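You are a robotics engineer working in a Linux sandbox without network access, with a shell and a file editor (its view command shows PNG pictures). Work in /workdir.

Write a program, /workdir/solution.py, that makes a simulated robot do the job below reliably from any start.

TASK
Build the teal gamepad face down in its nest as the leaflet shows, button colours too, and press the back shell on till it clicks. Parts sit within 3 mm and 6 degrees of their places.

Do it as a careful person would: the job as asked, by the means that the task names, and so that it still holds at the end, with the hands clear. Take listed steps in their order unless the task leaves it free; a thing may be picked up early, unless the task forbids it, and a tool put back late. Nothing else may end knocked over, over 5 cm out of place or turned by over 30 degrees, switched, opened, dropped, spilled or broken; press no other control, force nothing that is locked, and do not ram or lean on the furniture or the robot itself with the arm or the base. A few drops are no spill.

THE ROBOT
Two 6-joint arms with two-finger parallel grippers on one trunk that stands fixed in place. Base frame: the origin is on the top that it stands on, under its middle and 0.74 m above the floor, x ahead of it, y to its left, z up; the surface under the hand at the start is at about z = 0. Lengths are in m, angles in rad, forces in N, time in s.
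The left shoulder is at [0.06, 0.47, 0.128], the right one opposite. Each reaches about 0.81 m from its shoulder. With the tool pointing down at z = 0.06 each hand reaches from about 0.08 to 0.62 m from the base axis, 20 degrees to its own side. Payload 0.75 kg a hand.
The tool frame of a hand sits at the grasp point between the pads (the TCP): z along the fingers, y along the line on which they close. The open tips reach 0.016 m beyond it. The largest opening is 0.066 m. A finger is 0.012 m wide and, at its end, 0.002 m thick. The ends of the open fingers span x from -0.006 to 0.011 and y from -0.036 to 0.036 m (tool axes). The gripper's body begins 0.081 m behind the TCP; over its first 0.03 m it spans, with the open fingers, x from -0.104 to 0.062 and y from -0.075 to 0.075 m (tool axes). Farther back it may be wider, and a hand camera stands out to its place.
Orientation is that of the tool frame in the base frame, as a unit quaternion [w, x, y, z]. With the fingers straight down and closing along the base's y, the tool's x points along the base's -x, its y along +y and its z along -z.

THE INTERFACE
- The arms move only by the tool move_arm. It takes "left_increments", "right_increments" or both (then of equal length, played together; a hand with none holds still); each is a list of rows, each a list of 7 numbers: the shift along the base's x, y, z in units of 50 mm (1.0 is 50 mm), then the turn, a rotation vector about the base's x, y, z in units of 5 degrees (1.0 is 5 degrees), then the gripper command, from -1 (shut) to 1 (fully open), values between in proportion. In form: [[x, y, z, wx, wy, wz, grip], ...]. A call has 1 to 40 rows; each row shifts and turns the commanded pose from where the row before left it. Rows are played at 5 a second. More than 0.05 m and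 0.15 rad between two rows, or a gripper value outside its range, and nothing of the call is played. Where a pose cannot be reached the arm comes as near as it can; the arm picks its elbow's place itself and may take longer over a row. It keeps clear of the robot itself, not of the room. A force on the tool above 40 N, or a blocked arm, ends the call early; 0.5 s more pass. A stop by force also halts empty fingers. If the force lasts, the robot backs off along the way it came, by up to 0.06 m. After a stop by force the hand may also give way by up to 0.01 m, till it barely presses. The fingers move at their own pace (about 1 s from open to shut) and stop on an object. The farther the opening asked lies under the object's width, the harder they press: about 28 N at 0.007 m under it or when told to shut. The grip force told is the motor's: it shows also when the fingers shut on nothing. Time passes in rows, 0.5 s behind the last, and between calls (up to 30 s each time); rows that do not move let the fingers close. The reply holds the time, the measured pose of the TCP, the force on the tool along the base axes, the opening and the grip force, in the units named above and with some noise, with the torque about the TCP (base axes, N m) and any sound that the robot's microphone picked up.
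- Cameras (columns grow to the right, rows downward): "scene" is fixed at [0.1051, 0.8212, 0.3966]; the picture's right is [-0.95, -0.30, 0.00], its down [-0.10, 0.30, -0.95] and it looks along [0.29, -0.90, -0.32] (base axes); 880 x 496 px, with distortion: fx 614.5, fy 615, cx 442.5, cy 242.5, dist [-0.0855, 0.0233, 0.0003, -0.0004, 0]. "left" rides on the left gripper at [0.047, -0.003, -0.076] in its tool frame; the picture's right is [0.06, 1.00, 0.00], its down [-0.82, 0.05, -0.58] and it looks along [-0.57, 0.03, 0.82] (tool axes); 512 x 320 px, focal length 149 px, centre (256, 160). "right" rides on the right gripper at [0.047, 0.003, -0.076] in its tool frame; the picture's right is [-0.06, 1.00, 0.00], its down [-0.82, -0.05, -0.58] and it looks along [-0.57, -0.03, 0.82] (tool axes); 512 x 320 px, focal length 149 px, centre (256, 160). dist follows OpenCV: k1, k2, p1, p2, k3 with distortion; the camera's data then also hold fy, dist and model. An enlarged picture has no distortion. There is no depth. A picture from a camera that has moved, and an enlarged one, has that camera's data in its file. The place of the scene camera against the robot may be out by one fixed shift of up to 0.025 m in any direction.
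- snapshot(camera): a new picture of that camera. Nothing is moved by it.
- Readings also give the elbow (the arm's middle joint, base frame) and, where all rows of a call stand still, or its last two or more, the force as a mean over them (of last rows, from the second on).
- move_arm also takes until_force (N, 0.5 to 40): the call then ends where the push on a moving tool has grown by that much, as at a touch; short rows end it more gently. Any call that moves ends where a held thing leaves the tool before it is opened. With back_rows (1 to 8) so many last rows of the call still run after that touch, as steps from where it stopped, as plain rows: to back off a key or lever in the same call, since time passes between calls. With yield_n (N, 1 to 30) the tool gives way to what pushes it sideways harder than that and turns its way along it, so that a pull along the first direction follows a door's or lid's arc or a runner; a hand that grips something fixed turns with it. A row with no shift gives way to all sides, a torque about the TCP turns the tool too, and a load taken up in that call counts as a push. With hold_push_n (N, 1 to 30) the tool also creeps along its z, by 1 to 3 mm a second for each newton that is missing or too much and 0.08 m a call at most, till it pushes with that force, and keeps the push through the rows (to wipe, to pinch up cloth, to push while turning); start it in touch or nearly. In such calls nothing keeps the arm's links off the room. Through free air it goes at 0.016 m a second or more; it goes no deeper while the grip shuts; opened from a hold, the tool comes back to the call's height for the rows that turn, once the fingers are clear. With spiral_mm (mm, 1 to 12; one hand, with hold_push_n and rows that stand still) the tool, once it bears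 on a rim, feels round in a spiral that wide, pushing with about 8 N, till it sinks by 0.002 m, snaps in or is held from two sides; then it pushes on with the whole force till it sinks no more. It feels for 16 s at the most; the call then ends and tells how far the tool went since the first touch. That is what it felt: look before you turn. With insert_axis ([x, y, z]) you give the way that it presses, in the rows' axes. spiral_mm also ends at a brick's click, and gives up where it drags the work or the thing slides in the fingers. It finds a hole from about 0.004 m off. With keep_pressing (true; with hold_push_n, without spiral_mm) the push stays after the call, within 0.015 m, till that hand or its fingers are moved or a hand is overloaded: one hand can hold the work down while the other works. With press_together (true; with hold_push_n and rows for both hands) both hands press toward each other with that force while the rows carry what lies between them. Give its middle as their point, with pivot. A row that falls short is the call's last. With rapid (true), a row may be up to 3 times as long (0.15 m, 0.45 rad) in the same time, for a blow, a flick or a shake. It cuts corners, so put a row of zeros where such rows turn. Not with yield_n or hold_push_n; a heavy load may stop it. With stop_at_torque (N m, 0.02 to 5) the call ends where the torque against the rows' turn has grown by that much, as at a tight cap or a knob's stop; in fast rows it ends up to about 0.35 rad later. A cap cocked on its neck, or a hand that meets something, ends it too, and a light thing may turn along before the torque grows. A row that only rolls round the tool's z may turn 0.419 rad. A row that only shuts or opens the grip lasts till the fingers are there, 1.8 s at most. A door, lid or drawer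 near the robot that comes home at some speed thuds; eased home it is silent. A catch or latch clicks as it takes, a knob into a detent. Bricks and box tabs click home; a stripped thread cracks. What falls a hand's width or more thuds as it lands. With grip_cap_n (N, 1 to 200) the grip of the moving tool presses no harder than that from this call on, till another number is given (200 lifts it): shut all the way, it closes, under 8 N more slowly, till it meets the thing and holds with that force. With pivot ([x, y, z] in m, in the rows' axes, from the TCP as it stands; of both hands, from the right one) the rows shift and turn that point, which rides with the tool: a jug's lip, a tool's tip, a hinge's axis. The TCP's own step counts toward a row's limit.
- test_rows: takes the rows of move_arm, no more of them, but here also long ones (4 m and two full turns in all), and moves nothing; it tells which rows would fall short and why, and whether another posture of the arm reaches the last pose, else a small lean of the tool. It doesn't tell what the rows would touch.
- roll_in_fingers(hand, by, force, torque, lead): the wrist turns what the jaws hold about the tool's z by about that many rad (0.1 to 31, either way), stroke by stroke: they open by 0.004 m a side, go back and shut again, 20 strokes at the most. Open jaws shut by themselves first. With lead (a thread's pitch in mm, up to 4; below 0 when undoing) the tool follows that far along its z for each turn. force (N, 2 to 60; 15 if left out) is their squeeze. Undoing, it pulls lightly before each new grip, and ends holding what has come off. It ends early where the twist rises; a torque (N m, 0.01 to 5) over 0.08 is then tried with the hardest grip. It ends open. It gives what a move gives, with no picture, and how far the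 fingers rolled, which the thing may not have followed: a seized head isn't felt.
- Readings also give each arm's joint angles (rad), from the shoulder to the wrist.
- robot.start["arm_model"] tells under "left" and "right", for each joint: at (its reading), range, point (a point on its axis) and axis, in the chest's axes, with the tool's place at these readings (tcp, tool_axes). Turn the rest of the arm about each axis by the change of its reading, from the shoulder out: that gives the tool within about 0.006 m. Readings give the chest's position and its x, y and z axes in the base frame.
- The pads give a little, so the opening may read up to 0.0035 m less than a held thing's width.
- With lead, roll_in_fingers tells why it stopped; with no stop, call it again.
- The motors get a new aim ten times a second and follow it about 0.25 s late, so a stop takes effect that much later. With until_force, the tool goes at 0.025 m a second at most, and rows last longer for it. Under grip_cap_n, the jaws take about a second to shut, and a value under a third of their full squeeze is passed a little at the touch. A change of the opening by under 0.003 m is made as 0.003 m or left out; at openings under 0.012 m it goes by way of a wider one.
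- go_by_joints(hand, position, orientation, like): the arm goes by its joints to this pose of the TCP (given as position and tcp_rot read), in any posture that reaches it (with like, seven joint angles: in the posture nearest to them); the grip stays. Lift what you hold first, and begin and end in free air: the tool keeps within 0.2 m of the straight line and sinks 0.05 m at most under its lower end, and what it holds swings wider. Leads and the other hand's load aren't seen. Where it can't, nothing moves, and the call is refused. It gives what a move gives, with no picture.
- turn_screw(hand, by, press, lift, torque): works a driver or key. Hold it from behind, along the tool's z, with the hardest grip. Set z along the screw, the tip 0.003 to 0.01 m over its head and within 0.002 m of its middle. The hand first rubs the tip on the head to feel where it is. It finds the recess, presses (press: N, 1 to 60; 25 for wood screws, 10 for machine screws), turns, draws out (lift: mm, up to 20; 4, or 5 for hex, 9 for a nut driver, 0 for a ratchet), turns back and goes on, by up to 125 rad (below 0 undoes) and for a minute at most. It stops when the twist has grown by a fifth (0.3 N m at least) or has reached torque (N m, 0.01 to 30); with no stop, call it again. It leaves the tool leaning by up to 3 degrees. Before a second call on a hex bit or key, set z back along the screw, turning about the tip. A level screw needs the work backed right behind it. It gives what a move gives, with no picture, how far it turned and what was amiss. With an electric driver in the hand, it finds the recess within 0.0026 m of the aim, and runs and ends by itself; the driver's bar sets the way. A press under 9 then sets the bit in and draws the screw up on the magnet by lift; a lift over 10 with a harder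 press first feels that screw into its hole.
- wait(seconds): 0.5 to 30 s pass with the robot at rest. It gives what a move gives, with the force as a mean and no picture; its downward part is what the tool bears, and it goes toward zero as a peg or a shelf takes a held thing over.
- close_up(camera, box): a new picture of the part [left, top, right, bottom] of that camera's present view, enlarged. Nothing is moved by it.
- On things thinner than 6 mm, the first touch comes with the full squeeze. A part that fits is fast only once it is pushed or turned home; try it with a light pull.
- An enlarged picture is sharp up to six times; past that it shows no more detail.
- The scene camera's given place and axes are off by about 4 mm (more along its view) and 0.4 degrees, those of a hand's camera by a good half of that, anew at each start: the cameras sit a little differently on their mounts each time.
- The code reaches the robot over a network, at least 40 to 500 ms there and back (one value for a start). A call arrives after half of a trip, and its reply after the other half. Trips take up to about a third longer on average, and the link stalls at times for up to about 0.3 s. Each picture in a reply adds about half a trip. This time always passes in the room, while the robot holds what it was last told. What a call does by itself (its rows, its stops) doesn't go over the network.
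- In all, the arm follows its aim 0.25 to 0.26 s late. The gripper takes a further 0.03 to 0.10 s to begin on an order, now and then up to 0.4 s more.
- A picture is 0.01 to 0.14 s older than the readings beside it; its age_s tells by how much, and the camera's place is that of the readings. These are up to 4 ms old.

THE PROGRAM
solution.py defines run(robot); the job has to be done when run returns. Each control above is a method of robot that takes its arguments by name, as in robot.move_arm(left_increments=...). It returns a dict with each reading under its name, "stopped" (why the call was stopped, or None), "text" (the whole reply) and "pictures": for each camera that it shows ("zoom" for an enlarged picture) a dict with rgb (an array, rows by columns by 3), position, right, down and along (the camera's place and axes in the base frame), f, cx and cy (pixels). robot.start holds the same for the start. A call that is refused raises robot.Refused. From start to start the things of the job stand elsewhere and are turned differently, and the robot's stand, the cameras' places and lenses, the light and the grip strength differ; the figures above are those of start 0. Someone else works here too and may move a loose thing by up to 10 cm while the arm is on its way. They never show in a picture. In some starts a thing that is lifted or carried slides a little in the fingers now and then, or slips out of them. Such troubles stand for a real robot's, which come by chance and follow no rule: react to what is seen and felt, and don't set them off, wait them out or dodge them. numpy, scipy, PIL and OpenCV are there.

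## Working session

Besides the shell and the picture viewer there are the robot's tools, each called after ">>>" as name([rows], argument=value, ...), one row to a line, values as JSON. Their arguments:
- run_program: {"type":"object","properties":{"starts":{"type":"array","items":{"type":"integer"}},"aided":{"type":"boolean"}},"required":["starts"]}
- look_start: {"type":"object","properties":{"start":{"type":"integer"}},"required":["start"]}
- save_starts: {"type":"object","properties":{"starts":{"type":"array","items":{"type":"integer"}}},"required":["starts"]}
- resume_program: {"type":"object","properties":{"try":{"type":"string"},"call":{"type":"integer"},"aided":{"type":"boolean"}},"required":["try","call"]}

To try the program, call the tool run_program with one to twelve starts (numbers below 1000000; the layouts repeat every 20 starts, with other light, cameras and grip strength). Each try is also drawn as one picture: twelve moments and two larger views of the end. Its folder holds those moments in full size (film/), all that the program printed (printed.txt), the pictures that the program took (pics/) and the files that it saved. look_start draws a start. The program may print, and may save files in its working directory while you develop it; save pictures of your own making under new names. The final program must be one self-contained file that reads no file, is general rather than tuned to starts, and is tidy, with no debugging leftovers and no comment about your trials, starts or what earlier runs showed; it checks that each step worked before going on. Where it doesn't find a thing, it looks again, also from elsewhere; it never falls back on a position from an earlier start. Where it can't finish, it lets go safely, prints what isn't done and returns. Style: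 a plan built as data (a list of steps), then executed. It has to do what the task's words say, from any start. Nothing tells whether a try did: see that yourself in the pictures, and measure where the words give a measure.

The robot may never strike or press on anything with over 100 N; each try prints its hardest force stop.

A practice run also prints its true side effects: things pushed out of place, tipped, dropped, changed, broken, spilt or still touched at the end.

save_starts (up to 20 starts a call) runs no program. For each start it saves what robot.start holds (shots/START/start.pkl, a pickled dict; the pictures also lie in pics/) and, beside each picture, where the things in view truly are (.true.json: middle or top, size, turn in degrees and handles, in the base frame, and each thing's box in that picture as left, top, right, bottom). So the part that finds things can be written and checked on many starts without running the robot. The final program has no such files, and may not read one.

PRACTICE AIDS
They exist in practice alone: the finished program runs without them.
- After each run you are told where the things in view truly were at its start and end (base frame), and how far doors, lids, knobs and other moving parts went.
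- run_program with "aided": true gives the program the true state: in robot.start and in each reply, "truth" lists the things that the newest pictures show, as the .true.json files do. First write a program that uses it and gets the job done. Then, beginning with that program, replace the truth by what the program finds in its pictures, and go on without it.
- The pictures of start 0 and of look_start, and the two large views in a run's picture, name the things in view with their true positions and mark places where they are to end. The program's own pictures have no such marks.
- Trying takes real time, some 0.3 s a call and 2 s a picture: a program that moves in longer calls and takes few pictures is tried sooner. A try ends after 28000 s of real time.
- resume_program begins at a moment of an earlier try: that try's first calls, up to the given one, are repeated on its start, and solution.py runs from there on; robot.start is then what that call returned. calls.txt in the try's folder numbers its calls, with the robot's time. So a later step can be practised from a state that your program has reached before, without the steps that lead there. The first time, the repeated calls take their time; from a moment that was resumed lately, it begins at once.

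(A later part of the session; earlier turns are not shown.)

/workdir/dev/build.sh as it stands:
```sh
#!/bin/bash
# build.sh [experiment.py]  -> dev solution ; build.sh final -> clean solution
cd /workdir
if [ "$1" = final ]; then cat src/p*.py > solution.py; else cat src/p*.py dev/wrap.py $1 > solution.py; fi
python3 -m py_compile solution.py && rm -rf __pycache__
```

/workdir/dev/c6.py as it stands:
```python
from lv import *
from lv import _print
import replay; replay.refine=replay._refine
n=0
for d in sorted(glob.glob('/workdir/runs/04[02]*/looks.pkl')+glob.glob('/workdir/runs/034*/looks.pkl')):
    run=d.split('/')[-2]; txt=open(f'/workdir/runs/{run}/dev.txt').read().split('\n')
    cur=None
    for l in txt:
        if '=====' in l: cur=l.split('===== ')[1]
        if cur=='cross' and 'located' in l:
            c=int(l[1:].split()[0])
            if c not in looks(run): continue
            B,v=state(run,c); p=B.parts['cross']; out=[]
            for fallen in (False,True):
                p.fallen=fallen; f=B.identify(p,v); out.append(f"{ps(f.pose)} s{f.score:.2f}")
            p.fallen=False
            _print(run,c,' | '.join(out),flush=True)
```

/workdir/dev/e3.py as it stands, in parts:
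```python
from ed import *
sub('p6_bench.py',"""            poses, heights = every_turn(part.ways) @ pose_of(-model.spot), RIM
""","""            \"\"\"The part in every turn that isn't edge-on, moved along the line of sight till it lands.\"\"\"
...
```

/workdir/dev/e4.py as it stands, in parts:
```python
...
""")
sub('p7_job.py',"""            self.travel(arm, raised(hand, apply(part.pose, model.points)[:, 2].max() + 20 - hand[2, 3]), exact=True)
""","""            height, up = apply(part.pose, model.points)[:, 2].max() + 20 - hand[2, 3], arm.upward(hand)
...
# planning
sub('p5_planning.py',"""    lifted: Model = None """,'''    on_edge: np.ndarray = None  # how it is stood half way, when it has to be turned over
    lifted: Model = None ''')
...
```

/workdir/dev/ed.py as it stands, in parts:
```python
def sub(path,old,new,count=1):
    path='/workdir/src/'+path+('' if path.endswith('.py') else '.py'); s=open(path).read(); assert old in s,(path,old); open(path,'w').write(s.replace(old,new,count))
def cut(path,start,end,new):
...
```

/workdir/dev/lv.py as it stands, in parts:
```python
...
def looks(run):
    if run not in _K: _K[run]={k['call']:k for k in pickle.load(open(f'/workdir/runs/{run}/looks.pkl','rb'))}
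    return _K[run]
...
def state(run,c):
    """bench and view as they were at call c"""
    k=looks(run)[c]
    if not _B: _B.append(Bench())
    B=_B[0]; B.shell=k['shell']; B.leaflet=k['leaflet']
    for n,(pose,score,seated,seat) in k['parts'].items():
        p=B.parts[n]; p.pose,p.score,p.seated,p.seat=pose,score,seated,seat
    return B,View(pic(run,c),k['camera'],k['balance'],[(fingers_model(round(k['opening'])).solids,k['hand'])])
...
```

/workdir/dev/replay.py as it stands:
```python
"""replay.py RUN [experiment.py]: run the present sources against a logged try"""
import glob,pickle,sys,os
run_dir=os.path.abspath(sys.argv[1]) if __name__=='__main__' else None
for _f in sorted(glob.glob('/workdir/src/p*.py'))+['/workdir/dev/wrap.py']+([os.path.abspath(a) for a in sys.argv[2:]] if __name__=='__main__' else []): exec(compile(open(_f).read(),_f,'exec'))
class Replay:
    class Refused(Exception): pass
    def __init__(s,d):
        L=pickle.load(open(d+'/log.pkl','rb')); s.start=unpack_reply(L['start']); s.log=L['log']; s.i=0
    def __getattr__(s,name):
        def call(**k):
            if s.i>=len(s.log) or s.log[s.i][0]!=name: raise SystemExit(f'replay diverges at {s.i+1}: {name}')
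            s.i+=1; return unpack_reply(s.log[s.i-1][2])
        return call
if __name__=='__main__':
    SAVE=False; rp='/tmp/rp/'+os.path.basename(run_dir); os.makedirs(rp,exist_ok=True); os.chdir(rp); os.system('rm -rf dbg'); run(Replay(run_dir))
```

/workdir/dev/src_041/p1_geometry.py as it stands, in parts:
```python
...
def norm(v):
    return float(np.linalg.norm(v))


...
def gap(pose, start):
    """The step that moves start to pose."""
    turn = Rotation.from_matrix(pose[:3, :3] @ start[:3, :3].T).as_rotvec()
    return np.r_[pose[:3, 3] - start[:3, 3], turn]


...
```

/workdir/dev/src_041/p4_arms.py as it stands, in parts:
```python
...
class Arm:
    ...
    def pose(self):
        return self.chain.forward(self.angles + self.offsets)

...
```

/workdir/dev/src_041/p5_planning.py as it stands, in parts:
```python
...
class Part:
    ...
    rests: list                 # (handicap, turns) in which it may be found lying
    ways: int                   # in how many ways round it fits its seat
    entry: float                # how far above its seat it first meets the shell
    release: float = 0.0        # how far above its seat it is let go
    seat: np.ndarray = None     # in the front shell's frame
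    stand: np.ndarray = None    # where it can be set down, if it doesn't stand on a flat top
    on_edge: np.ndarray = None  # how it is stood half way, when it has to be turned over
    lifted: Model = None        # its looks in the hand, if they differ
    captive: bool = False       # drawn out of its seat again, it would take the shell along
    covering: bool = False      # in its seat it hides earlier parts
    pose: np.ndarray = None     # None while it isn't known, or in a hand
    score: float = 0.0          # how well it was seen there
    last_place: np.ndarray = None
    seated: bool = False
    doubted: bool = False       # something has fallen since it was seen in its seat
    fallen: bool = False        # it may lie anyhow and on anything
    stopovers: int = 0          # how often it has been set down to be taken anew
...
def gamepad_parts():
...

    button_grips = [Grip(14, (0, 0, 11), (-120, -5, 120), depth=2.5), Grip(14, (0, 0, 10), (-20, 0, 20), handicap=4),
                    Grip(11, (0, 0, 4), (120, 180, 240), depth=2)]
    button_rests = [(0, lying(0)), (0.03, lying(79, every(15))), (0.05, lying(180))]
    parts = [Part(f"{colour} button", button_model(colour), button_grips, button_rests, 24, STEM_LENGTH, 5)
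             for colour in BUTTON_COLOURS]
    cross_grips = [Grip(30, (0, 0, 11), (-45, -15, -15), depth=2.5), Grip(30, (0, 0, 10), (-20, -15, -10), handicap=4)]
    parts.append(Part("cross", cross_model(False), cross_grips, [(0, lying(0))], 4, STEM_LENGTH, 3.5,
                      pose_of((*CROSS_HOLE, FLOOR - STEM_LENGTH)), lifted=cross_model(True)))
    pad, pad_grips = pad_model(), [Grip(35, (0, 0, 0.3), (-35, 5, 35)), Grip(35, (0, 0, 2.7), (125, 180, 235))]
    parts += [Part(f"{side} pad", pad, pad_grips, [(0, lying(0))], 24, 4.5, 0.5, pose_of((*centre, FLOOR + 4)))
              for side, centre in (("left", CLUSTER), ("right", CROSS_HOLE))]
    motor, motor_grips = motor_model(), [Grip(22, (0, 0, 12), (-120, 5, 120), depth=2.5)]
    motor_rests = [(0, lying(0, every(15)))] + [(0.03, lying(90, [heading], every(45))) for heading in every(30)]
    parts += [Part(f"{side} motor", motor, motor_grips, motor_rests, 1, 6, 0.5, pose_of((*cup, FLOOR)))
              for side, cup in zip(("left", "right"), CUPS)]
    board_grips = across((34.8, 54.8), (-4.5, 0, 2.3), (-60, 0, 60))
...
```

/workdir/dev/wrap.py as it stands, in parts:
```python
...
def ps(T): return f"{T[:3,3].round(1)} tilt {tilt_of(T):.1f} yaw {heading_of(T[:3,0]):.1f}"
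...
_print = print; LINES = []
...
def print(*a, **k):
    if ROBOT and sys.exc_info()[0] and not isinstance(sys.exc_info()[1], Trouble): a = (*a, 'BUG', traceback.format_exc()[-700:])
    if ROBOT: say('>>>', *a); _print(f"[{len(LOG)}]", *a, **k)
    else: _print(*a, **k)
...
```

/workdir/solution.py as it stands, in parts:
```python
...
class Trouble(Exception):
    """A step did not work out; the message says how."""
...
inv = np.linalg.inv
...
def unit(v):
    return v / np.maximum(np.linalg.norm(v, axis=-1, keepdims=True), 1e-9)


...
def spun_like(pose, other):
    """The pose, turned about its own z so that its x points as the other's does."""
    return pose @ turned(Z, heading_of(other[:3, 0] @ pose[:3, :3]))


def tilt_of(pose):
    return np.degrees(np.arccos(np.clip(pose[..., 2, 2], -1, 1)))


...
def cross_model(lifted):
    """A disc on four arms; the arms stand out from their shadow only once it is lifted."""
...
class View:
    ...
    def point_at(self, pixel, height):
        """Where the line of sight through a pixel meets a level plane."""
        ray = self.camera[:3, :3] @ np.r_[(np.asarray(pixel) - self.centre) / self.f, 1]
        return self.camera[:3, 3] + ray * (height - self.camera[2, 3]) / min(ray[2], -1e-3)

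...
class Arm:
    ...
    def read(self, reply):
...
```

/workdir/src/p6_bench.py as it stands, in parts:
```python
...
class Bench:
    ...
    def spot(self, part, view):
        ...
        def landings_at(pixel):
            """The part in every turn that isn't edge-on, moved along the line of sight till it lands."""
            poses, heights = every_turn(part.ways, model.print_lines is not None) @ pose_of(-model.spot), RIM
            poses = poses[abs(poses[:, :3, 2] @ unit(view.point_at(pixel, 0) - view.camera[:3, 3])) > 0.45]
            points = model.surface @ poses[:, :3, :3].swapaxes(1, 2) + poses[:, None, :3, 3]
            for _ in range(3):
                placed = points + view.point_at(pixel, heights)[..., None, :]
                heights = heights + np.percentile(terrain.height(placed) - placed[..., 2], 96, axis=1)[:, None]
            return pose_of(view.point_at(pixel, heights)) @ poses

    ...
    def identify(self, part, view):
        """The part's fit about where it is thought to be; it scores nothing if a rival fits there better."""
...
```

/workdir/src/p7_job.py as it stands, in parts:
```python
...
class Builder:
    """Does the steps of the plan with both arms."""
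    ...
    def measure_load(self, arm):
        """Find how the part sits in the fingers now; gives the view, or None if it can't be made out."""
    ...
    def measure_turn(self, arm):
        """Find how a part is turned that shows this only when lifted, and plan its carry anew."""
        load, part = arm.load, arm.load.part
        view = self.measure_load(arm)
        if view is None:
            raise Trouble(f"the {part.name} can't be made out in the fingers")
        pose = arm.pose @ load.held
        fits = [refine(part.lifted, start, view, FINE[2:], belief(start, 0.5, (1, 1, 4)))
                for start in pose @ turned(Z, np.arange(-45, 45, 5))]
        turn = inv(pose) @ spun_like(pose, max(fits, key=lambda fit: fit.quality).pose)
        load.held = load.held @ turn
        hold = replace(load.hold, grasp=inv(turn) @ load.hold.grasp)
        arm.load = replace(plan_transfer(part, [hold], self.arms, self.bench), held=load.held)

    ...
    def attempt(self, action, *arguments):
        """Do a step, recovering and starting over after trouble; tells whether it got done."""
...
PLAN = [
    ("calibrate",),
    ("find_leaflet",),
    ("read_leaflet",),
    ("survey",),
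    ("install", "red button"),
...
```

```bash
cd /workdir/dev; cp -r ../src src_043; cp ../solution.py /workdir/dev/solution_043.py; cat ed.py; cat > e_tmp.py <<'E'
from ed import *
import re
def rep(f,a,b):
    p='/workdir/src/'+f; s=open(p).read(); assert s.count(a)==1,(f,a,s.count(a)); open(p,'w').write(s.replace(a,b))
rep('p5_planning.py',"""    captive: bool = False       # drawn""","""    steepest: float = 180       # the greatest tilt in which it is looked for; a dark disc looks alike from below
    captive: bool = False       # drawn""")
rep('p5_planning.py',"lifted=cross_model(True)))","lifted=cross_model(True), steepest=100))")
rep('p6_bench.py',"""            poses = poses[abs(poses[:, :3, 2] @ unit(view.point_at(pixel, 0) - view.camera[:3, 3])) > 0.45]
""","""            sight = unit(view.point_at(pixel, 0) - view.camera[:3, 3])
            poses = poses[(abs(poses[:, :3, 2] @ sight) > 0.45) & (tilt_of(poses) <= part.steepest)]
""")
rep('p7_job.py',"""        turn = inv(pose) @ spun_like(pose, max(fits, key=lambda fit: fit.quality).pose)
""","""        best = max(fits, key=lambda fit: fit.quality)
        if best.quality < np.median([fit.quality for fit in fits]) + 0.11 and self.setbacks < 4:
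            raise Trouble(f"it can't be made out how the {part.name} is turned")
        turn = inv(pose) @ spun_like(pose, best.pose)
""")
E
python3 e_tmp.py && python3 c6.py | awk -F'|' '{split($1,a,"tilt "); split($2,b,"tilt "); if (a[2]!=b[2]) print; n++} END{print n" views"}'; grep -n "def clear_hands" -A20 ../src/p7_job.py | head -3; python3 - <<'E'
import numpy as np
print(np.degrees(np.arccos(-1))<=180)
E
```

```text
def sub(path,old,new,count=1):
    path='/workdir/src/'+path+('' if path.endswith('.py') else '.py'); s=open(path).read(); assert old in s,(path,old); open(path,'w').write(s.replace(old,new,count))
def cut(path,start,end,new):
    path='/workdir/src/'+path+('' if path.endswith('.py') else '.py'); s=open(path).read(); i=s.index(start); j=s.index(end,i+1) if end else len(s); open(path,'w').write(s[:i]+new+s[j:])
034_start301 206 [235.4 104.9   5.9] tilt 0.1 yaw 0.1 s0.82 | [235.4 104.9   5.9] tilt 0.1 yaw 0.1 s0.82
034_start301 234 [240.5  60.5   5.7] tilt 0.0 yaw -1.0 s0.84 | [240.5  60.5   5.7] tilt 0.0 yaw -1.0 s0.84
034_start303 180 [231.1 153.2   6.6] tilt 0.0 yaw 0.5 s0.80 | [231.1 153.2   6.6] tilt 0.0 yaw 0.5 s0.80
034_start303 189 [231.3 153.2   6.8] tilt 0.0 yaw 0.5 s0.87 | [231.3 153.2   6.8] tilt 0.0 yaw 0.5 s0.87
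034_start303 201 [230.3 151.7   4.3] tilt 0.0 yaw 0.5 s0.68 | [230.3 151.7   4.3] tilt 0.0 yaw 0.5 s0.68
034_start303 212 [236.  144.5   5.2] tilt 25.5 yaw 2.0 s0.18 | [236.  144.5   5.2] tilt 25.5 yaw 2.0 s0.18
034_start303 223 [235.1 146.7   6.9] tilt 21.6 yaw -0.1 s0.29 | [235.1 146.7   6.9] tilt 21.6 yaw -0.1 s0.29
034_start303 235 [231.1 152.6   6.5] tilt 0.1 yaw 0.5 s0.76 | [231.1 152.6   6.5] tilt 0.1 yaw 0.5 s0.76
034_start303 248 [231.  152.5   6.7] tilt 0.1 yaw 0.5 s0.76 | [231.  152.5   6.7] tilt 0.1 yaw 0.5 s0.76
034_start303 260 [230.2 151.3   4.4] tilt 0.0 yaw 0.5 s0.67 | [230.2 151.3   4.4] tilt 0.0 yaw 0.5 s0.67
034_start303 293 [269.8  88.2   6.3] tilt 0.0 yaw -44.8 s0.75 | [269.8  88.2   6.3] tilt 0.0 yaw -44.8 s0.75
034_start305 215 [233.4  32.4   5.8] tilt 0.0 yaw 1.2 s0.72 | [233.4  32.4   5.8] tilt 0.0 yaw 1.2 s0.72
034_start305 241 [240.1  89.    5.7] tilt 0.0 yaw -14.4 s0.80 | [240.1  89.    5.7] tilt 0.0 yaw -14.4 s0.80
034_start307 236 [355.8 281.2   0.7] tilt 0.1 yaw 1.0 s0.76 | [355.8 281.2   0.7] tilt 0.1 yaw 1.0 s0.76
034_start307 263 [254.4  59.5   6. ] tilt 0.0 yaw 15.4 s0.83 | [254.4  59.5   6. ] tilt 0.0 yaw 15.4 s0.83
034_start308 193 [248.2  88.1   6.7] tilt 0.1 yaw -1.2 s0.83 | [248.2  88.1   6.7] tilt 0.1 yaw -1.2 s0.83
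034_start311 227 [459.3 295.9  -2. ] tilt 0.0 yaw -1.0 s0.91 | [459.3 295.9  -2. ] tilt 0.0 yaw -1.0 s0.91
034_start311 254 [255.6  89.7   6.1] tilt 0.0 yaw -44.7 s0.92 | [255.6  89.7   6.1] tilt 0.0 yaw -44.7 s0.92
034_start313 260 [184.8 188.6   6.3] tilt 0.1 yaw -0.1 s0.79 | [184.8 188.6   6.3] tilt 0.1 yaw -0.1 s0.79
034_start314 190 [203.7 173.    6.9] tilt 0.0 yaw -2.6 s0.85 | [203.7 173.    6.9] tilt 0.0 yaw -2.6 s0.85
034_start314 216 [193.1 -60.4   5.1] tilt 0.0 yaw -15.3 s0.73 | [193.1 -60.4   5.1] tilt 0.0 yaw -15.3 s0.73
040_start1006 215 [202.5   2.7   5.1] tilt 0.0 yaw 1.1 s0.97 | [202.5   2.7   5.1] tilt 0.0 yaw 1.1 s0.97
040_start1033 256 [184.8 188.7   6. ] tilt 0.0 yaw -12.2 s0.78 | [184.8 188.7   6. ] tilt 0.0 yaw -12.2 s0.78
040_start1049 196 [228.1 -23.4   4.8] tilt 0.0 yaw 0.3 s0.89 | [228.1 -23.4   4.8] tilt 0.0 yaw 0.3 s0.89
040_start1061 190 [235.  104.7   5.6] tilt 0.1 yaw -2.2 s0.77 | [235.  104.7   5.6] tilt 0.1 yaw -2.2 s0.77
040_start1076 226 [235.4   2.9   5.5] tilt 0.0 yaw 0.9 s0.76 | [235.4   2.9   5.5] tilt 0.0 yaw 0.9 s0.76
040_start1076 253 [299.8  42.9   5.5] tilt 0.0 yaw -29.4 s0.81 | [299.8  42.9   5.5] tilt 0.0 yaw -29.4 s0.81
040_start1078 211 [242.9 133.5   5.6] tilt 0.0 yaw 1.8 s0.81 | [242.9 133.5   5.6] tilt 0.0 yaw 1.8 s0.81
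040_start1078 236 [284.9  75.3   5.4] tilt 0.0 yaw 15.2 s0.88 | [284.9  75.3   5.4] tilt 0.0 yaw 15.2 s0.88
040_start1083 181 [230.9 152.6   6.9] tilt 0.0 yaw 1.2 s0.90 | [230.9 152.6   6.9] tilt 0.0 yaw 1.2 s0.90
040_start1092 250 [226.9 124.3   5.4] tilt 0.0 yaw 2.0 s0.76 | [226.9 124.3   5.4] tilt 0.0 yaw 2.0 s0.76
040_start1092 276 [285.4  75.3   5.3] tilt 0.0 yaw -0.0 s0.89 | [285.4  75.3   5.3] tilt 0.0 yaw -0.0 s0.89
040_start1096 222 [237.2   3.5   5.7] tilt 0.0 yaw -0.6 s0.83 | [237.2   3.5   5.7] tilt 0.0 yaw -0.6 s0.83
040_start1096 256 [299.5  45.7   5.1] tilt 0.0 yaw -59.2 s0.86 | [299.5  45.7   5.1] tilt 0.0 yaw -59.2 s0.86
040_start303 195 [232.1 152.6   6.8] tilt 0.0 yaw 1.0 s0.87 | [232.1 152.6   6.8] tilt 0.0 yaw 1.0 s0.87
042_start10266 190 [187.3  90.3   6.3] tilt 0.0 yaw -0.9 s0.94 | [187.3  90.3   6.3] tilt 0.0 yaw -0.9 s0.94
042_start10266 217 [388.9 -14.1   5. ] tilt 0.0 yaw 46.0 s0.72 | [388.9 -14.1   5. ] tilt 0.0 yaw 46.0 s0.72
042_start11347 227 [355.  281.4   0.2] tilt 0.0 yaw -2.6 s0.77 | [355.  281.4   0.2] tilt 0.0 yaw -2.6 s0.77
042_start11347 255 [239.7  89.5   6. ] tilt 0.0 yaw -0.4 s0.86 | [239.7  89.5   6. ] tilt 0.0 yaw -0.4 s0.86
042_start13509 191 [229.  -22.3   5.3] tilt 0.0 yaw 0.7 s0.84 | [229.  -22.3   5.3] tilt 0.0 yaw 0.7 s0.84
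042_start4120 212 [234.1 292.9   6.5] tilt 0.1 yaw -0.2 s0.85 | [234.1 292.9   6.5] tilt 0.1 yaw -0.2 s0.85
042_start4120 236 [268.6  59.6   5.1] tilt 0.0 yaw 60.6 s0.85 | [268.6  59.6   5.1] tilt 0.0 yaw 60.6 s0.85
042_start4120 350 [242.   74.6   6. ] tilt 0.0 yaw 60.9 s0.82 | [242.   74.6   6. ] tilt 0.0 yaw 60.9 s0.82
042_start8844 243 [227.5 214.3   6.4] tilt 0.0 yaw 0.4 s0.78 | [227.5 214.3   6.4] tilt 0.0 yaw 0.4 s0.78
44 views
414:    def clear_hands(self):
415-        """Set down what is still held, and give up the place of what has slipped out."""
416-        for arm in self.arms:
True
```

```bash
cd /workdir/dev; cat > c7.py <<'E'
from lv import *
from lv import _print
import replay; replay.refine=replay._refine
from collections import Counter
N=Counter(); half=int(os.environ['H'])
for d in sorted(glob.glob('/workdir/runs/04[02]*/looks.pkl'))[half::2]:
    run=d.split('/')[-2]; txt=open(f'/workdir/runs/{run}/dev.txt').read().split('\n')
    cur=None
    for l in txt:
        if '=====' in l: cur=l.split('===== ')[1]
        if cur and cur not in('cross','press') and 'located' in l:
            c=int(l[1:].split()[0])
            if c not in looks(run): continue
            B,v=state(run,c); p=B.parts[cur]; out=[]
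            if p.pose is None: continue
            for fallen in (False,True):
                p.fallen=fallen; out.append(B.identify(p,v))
            p.fallen=False; a,b=out; kind=cur.split()[-1]; N[kind]+=1
            ang=np.degrees(np.arccos(np.clip(a.pose[:3,2]@b.pose[:3,2],-1,1))); 
            spin=np.degrees(norm(gap(a.pose,b.pose)[3:]))*(p.ways==1)
            if ang>6 or spin>10 or norm(gap(a.pose,b.pose)[:3])>3:
                N[kind+' differs']+=1; _print(run,c,cur,' | '.join(f"{ps(f.pose)} s{f.score:.2f}" for f in out),flush=True)
_print(dict(N))
E
(H=0 timeout 560 python3 c7.py > /tmp/c7_0.txt 2>&1 & H=1 timeout 560 python3 c7.py > /tmp/c7_1.txt 2>&1; wait); cat /tmp/c7_0.txt /tmp/c7_1.txt
```

```text
040_start1096 525 main board [199.7 -86.9  23. ] tilt 0.0 yaw 176.8 s0.58 | [202.3 -85.7   7.7] tilt 180.0 yaw 176.8 s0.88
040_start1096 560 main board [181.   50.4  22.8] tilt 31.1 yaw -3.5 s0.49 | [179.5  58.2   4.2] tilt 179.9 yaw -3.1 s0.74
{'button': 35, 'pad': 17, 'motor': 16, 'board': 13, 'battery': 10, 'shell': 9, 'board differs': 2}
042_start11347 340 left pad [340.9  46.8   6.5] tilt 5.6 yaw 179.7 s0.64 | [340.2  48.3  18.6] tilt 43.3 yaw 86.0 s0.91
{'button': 35, 'pad': 15, 'motor': 18, 'board': 9, 'battery': 7, 'shell': 7, 'pad differs': 1}
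```

```bash
cd /workdir/dev; cat > x_turn.py <<'E'

# ===== force one unclear reading of the cross's turn, then look for it as after a fall =====
_mt = Builder.measure_turn; ONCE = []
def measure_turn(self, arm):
    if not ONCE:
        ONCE.append(1); self.measure_load(arm); arm.load.part.fallen = True
        raise Trouble("forced: unclear turn")
    return _mt(self, arm)
Builder.measure_turn = measure_turn
def experiment(robot):
    b = Builder(robot)
    for step in PLAN[:4] + [("install", "cross"), ("stand_clear",)]:
        if not b.attempt(*step): print("FAILED", step); return
E
./build.sh dev/x_turn.py
```

```text
(no output)
```

>>> run_program(starts=[24894,25015])

```text
start 24894: the program ran to its end; ended at 736 s after 357 calls; force stops 0; side effects: none; picture: runs/044_start24894/film.png
truly, at the start (base frame, m): red pad button middle [0.282, 0.074, 0.013], turned -120.0 degrees; yellow pad button middle [0.366, -0.264, 0.013], turned -162.0 degrees; blue pad button middle [0.426, -0.037, 0.013], turned -79.0 degrees; green pad button middle [0.438, 0.023, 0.007], turned 44.0 degrees; direction cross middle [0.199, 0.172, 0.014], turned -34.0 degrees; contact pad middle [0.255, 0.14, 0.016], turned -90.0 degrees; contact pad middle [0.255, 0.2, 0.016], turned -90.0 degrees; main board middle [0.417, -0.267, 0.022], turned 91.0 degrees; flat battery middle [0.426, -0.13, 0.011], turned 19.0 degrees; upright rumble motor middle [0.319, -0.17, 0.017], turned -5.0 degrees; upright rumble motor middle [0.207, -0.199, 0.017], turned -57.0 degrees; teal back shell middle [0.366, 0.145, 0.015], turned -90.0 degrees; front shell middle [0.278, -0.05, 0.032], turned -90.0 degrees; grey work board middle [0.3, -0.05, 0.022], turned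 -90.0 degrees; teal gamepad leaflet middle [0.567, -0.038, 0.133], turned -91.0 degrees; yellow cloth middle [0.249, 0.501, 0.023], its own corners [[0.248, 0.508, 0.001], [0.219, 0.407, 0.001], [0.232, 0.477, 0.06], [0.27, 0.619, 0.001]], 22% lying open
truly, at the end (base frame, m): red pad button middle [0.315, -0.001, 0.024], turned -56.0 degrees; yellow pad button middle [0.301, 0.012, 0.024], turned -179.0 degrees; blue pad button middle [0.288, -0.001, 0.025], turned -127.0 degrees; green pad button middle [0.302, -0.014, 0.025], turned -89.0 degrees; direction cross middle [0.301, -0.097, 0.027], turned 1.0 degrees; contact pad middle [0.255, 0.14, 0.016], turned -90.0 degrees; contact pad middle [0.255, 0.2, 0.016], turned -90.0 degrees; main board middle [0.414, -0.267, 0.022], turned 90.0 degrees; flat battery middle [0.426, -0.13, 0.011], turned 19.0 degrees; upright rumble motor middle [0.319, -0.17, 0.017], turned -5.0 degrees; upright rumble motor middle [0.207, -0.199, 0.017], turned -57.0 degrees; teal back shell middle [0.366, 0.145, 0.015], turned -90.0 degrees; yellow cloth middle [0.249, 0.501, 0.023], its own corners [[0.248, 0.508, 0.001], [0.219, 0.407, 0.001], [0.232, 0.477, 0.06], [0.27, 0.619, 0.001]], 22% lying open; blue jack plug middle [0.388, -0.476, 0.006], turned -90.0 degrees; blue patch lead middle [0.253, -0.578, 0.002]; yellow patch lead middle [0.278, -0.578, 0.002]
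[38] The leaflet shows: {'far': 'red', 'left': 'yellow', 'near': 'blue', 'right': 'green'}
[67] The red button has been upset and is set in anew.
[95] The yellow button has been upset and is set in anew.
[136] The blue button has been upset and is set in anew.
[177] The green button has been upset and is set in anew.
[194] Trouble: the left arm was stopped in row 9 (left hand): the held thing left the tool.
[208] The green button has been upset and is set in anew.
[279] Trouble: forced: unclear turn.
[357] sim 736 real 1317 cpu 236

start 25015: the program ran to its end; ended at 519 s after 263 calls; force stops 0; side effects: none; picture: runs/044_start25015/film.png
truly, at the start (base frame, m): red pad button middle [0.445, -0.063, 0.007], turned 9.0 degrees; yellow pad button middle [0.445, 0.049, 0.007], turned -8.0 degrees; blue pad button middle [0.416, -0.192, 0.013], turned 56.0 degrees; green pad button middle [0.423, -0.019, 0.013], turned 36.0 degrees; direction cross middle [0.228, 0.04, 0.014], turned -180.0 degrees; contact pad middle [0.255, 0.09, 0.016], turned -90.0 degrees; contact pad middle [0.255, 0.15, 0.016], turned -90.0 degrees; main board middle [0.38, -0.285, 0.022], turned -90.0 degrees; flat battery middle [0.295, -0.287, 0.011], turned 170.0 degrees; upright rumble motor middle [0.45, -0.127, 0.011], turned 89.0 degrees; upright rumble motor middle [0.234, -0.262, 0.017], turned -139.0 degrees; teal back shell middle [0.366, 0.095, 0.015], turned -90.0 degrees; front shell middle [0.278, -0.1, 0.032], turned -90.0 degrees; grey work board middle [0.3, -0.1, 0.022], turned -90.0 degrees; teal gamepad leaflet middle [0.565, -0.1, 0.133], turned -90.0 degrees; blue jack plug middle [0.388, -0.526, 0.006], turned -90.0 degrees
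truly, at the end (base frame, m): red pad button middle [0.315, -0.052, 0.025], turned -19.0 degrees; yellow pad button middle [0.301, -0.039, 0.025], turned -49.0 degrees; blue pad button middle [0.288, -0.052, 0.025], turned 10.0 degrees; green pad button middle [0.301, -0.065, 0.025], turned 76.0 degrees; direction cross middle [0.302, -0.147, 0.026], turned -180.0 degrees; contact pad middle [0.255, 0.09, 0.016], turned -90.0 degrees; contact pad middle [0.255, 0.15, 0.016], turned -90.0 degrees; main board middle [0.38, -0.285, 0.022], turned -90.0 degrees; flat battery middle [0.295, -0.287, 0.011], turned 170.0 degrees; upright rumble motor middle [0.45, -0.127, 0.011], turned 89.0 degrees; upright rumble motor middle [0.234, -0.262, 0.017], turned -139.0 degrees; teal back shell middle [0.366, 0.095, 0.015], turned -90.0 degrees; yellow cloth middle [0.249, 0.452, 0.023], its own corners [[0.247, 0.458, 0.001], [0.219, 0.357, 0.001], [0.232, 0.427, 0.06], [0.27, 0.57, 0.001]], 22% lying open; blue jack plug middle [0.388, -0.526, 0.006], turned -90.0 degrees; yellow jack plug middle [0.416, -0.544, 0.006], turned -90.0 degrees; front shell middle [0.278, -0.1, 0.032], turned -90.0 degrees
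[38] The leaflet shows: {'far': 'red', 'left': 'yellow', 'near': 'blue', 'right': 'green'}
[69] The red button has been upset and is set in anew.
[101] The yellow button has been upset and is set in anew.
[134] The blue button has been upset and is set in anew.
[162] The green button has been upset and is set in anew.
[202] Trouble: forced: unclear turn.
[263] sim 518 real 878 cpu 156
```

```bash
cd /workdir; grep -h -A30 "forced" runs/044_start24894/dev.txt | cut -c1-140 | head -30; dev/build.sh final; diff solution.py dev/solution_043.py; awk 'length>120' solution.py | wc -l; python3 -m pyflakes solution.py 2>/dev/null; grep -n "open(\|pickle\|truth" solution.py
```

```text
[279 584s] >>> Trouble: forced: unclear turn.
[280 585s]   grip 28.5
[283 591s]   measure_load q0.88 n102 [ 0.2 -0.  -0.2 -0.   0.1 -0. ] 
[289 598s]   down set_down left 0.4 [-0.7 -0.7  0.4 -0.2 -0.2 -0.1] 16.0/0.5/3 10.2/1.2/3 6.8/1.1/3 5.3/0.5/2 2.2/0.6/3 0.4/0.9/4
[294 610s]   see_shell q0.98 n306 [ 0.6 -0.1  0.1 -0.1 -0.   0.1] 
[294 610s] ===== cross
[300 632s] located [209.1 -62.1   6.2] tilt 0.1 yaw 44.8 s0.87
[300 632s] plan right final c2.1 w30 o42.0 pick az 60 lean -15 put az 15 lean -15 q3 1.79
[303 642s]   approach q0.91 n123 [-0.3  0.4 -0.2  0.1  0.   0. ] 
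[308 648s]   down pick left 0.1 [-0.3  0.1  0.1 -0.   0.1 -0. ] 13.1/0.8/3 6.3/0.9/3 3.1/0.8/4 1.4/0.3/-0 0.1/0.3/3
[310 650s]   grip 28.5
[312 652s]   measure_load q0.90 n103 [ 0.6 -0.1 -0.   0.  -0.1 -0.1] 
[312 652s] plan right RELAY [405.   0.   6.] c3.2 w30 o42.0 pick - put az 49 lean -15 q3 1.13
[312 652s]   turn [208.1 -60.5  32.9] tilt 0.7 yaw 11.2
[315 658s]   measure_load q0.85 n103 [ 0.1 -0.  -0.1  0.1  0.3 -0.2] 
[321 665s]   down set_down left 0.6 [-0.7  0.5  0.6 -0.   0.  -0.1] 14.2/0.8/2 8.2/0.4/2 7.9/0.4/2 5.8/0.8/4 1.8/0.8/3 0.6/0.8/3
[329 686s] located [405.2   0.2   4. ] tilt 0.1 yaw -0.2 s0.85
[329 686s] plan right final c2.2 w30 o42.0 pick az 15 lean -15 put az 15 lean -15 q3 1.79
[332 694s]   approach q0.88 n123 [-1.3  0.8 -0.1 -0.  -0.   0.1] 
[335 698s]   down pick left 0.5 [-1.3  0.7  0.5  0.  -0.1  0.1] 12.4/0.5/4 6.0/1.0/4 0.5/1.5/-0
[337 700s]   grip 28.3
[339 702s]   measure_load q0.92 n104 [-0.6  0.1  0.1 -0.6  0.1  1.4] 
[339 702s] plan right final c2.3 w30 o42.0 pick - put az 13 lean -15 q3 1.79
[339 702s]   turn [403.6   2.7  27.2] tilt 1.0 yaw 1.3
[342 707s]   see_shell q0.98 n205 [-0.3  0.8 -0.2 -0.2  0.  -0. ] 
[343 707s]   measure_load q0.84 n104 [-0.1  0.   0.1 -0.1 -0.1  0.3] 
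[351 716s]   down insert left -0.3 [-0.4  0.1 -0.3  0.   0.1  0.1] 15.4/0.6/2 12.1/0.7/4 10.2/0.4/-0 8.9/0.7/3 6.6/0.3/3 3.8/0.2/5 1.3/0.2/3
[355 726s]   see_shell q0.97 n236 [ 1.3 -0.6  0.2 -0.1  0.6  0.1] 
[356 726s]   sits_right q0.92 n93 [-0.7  0.5 -0.9  0.   0.5  0.3] across 0.2 along 1.2
[357 736s] >>> sim 736 real 1317 cpu 236
1232d1231
<     steepest: float = 180       # the greatest tilt in which it is looked for; a dark disc looks alike from below
1284c1283
<                       pose_of((*CROSS_HOLE, FLOOR - STEM_LENGTH)), lifted=cross_model(True), steepest=100))
---
>                       pose_of((*CROSS_HOLE, FLOOR - STEM_LENGTH)), lifted=cross_model(True)))
1677,1678c1676
<             sight = unit(view.point_at(pixel, 0) - view.camera[:3, 3])
<             poses = poses[(abs(poses[:, :3, 2] @ sight) > 0.45) & (tilt_of(poses) <= part.steepest)]
---
>             poses = poses[abs(poses[:, :3, 2] @ unit(view.point_at(pixel, 0) - view.camera[:3, 3])) > 0.45]
2066,2069c2064
<         best = max(fits, key=lambda fit: fit.quality)
<         if best.quality < np.median([fit.quality for fit in fits]) + 0.11 and self.setbacks < 4:
<             raise Trouble(f"it can't be made out how the {part.name} is turned")
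<         turn = inv(pose) @ spun_like(pose, best.pose)
---
>         turn = inv(pose) @ spun_like(pose, max(fits, key=lambda fit: fit.quality).pose)
0
```

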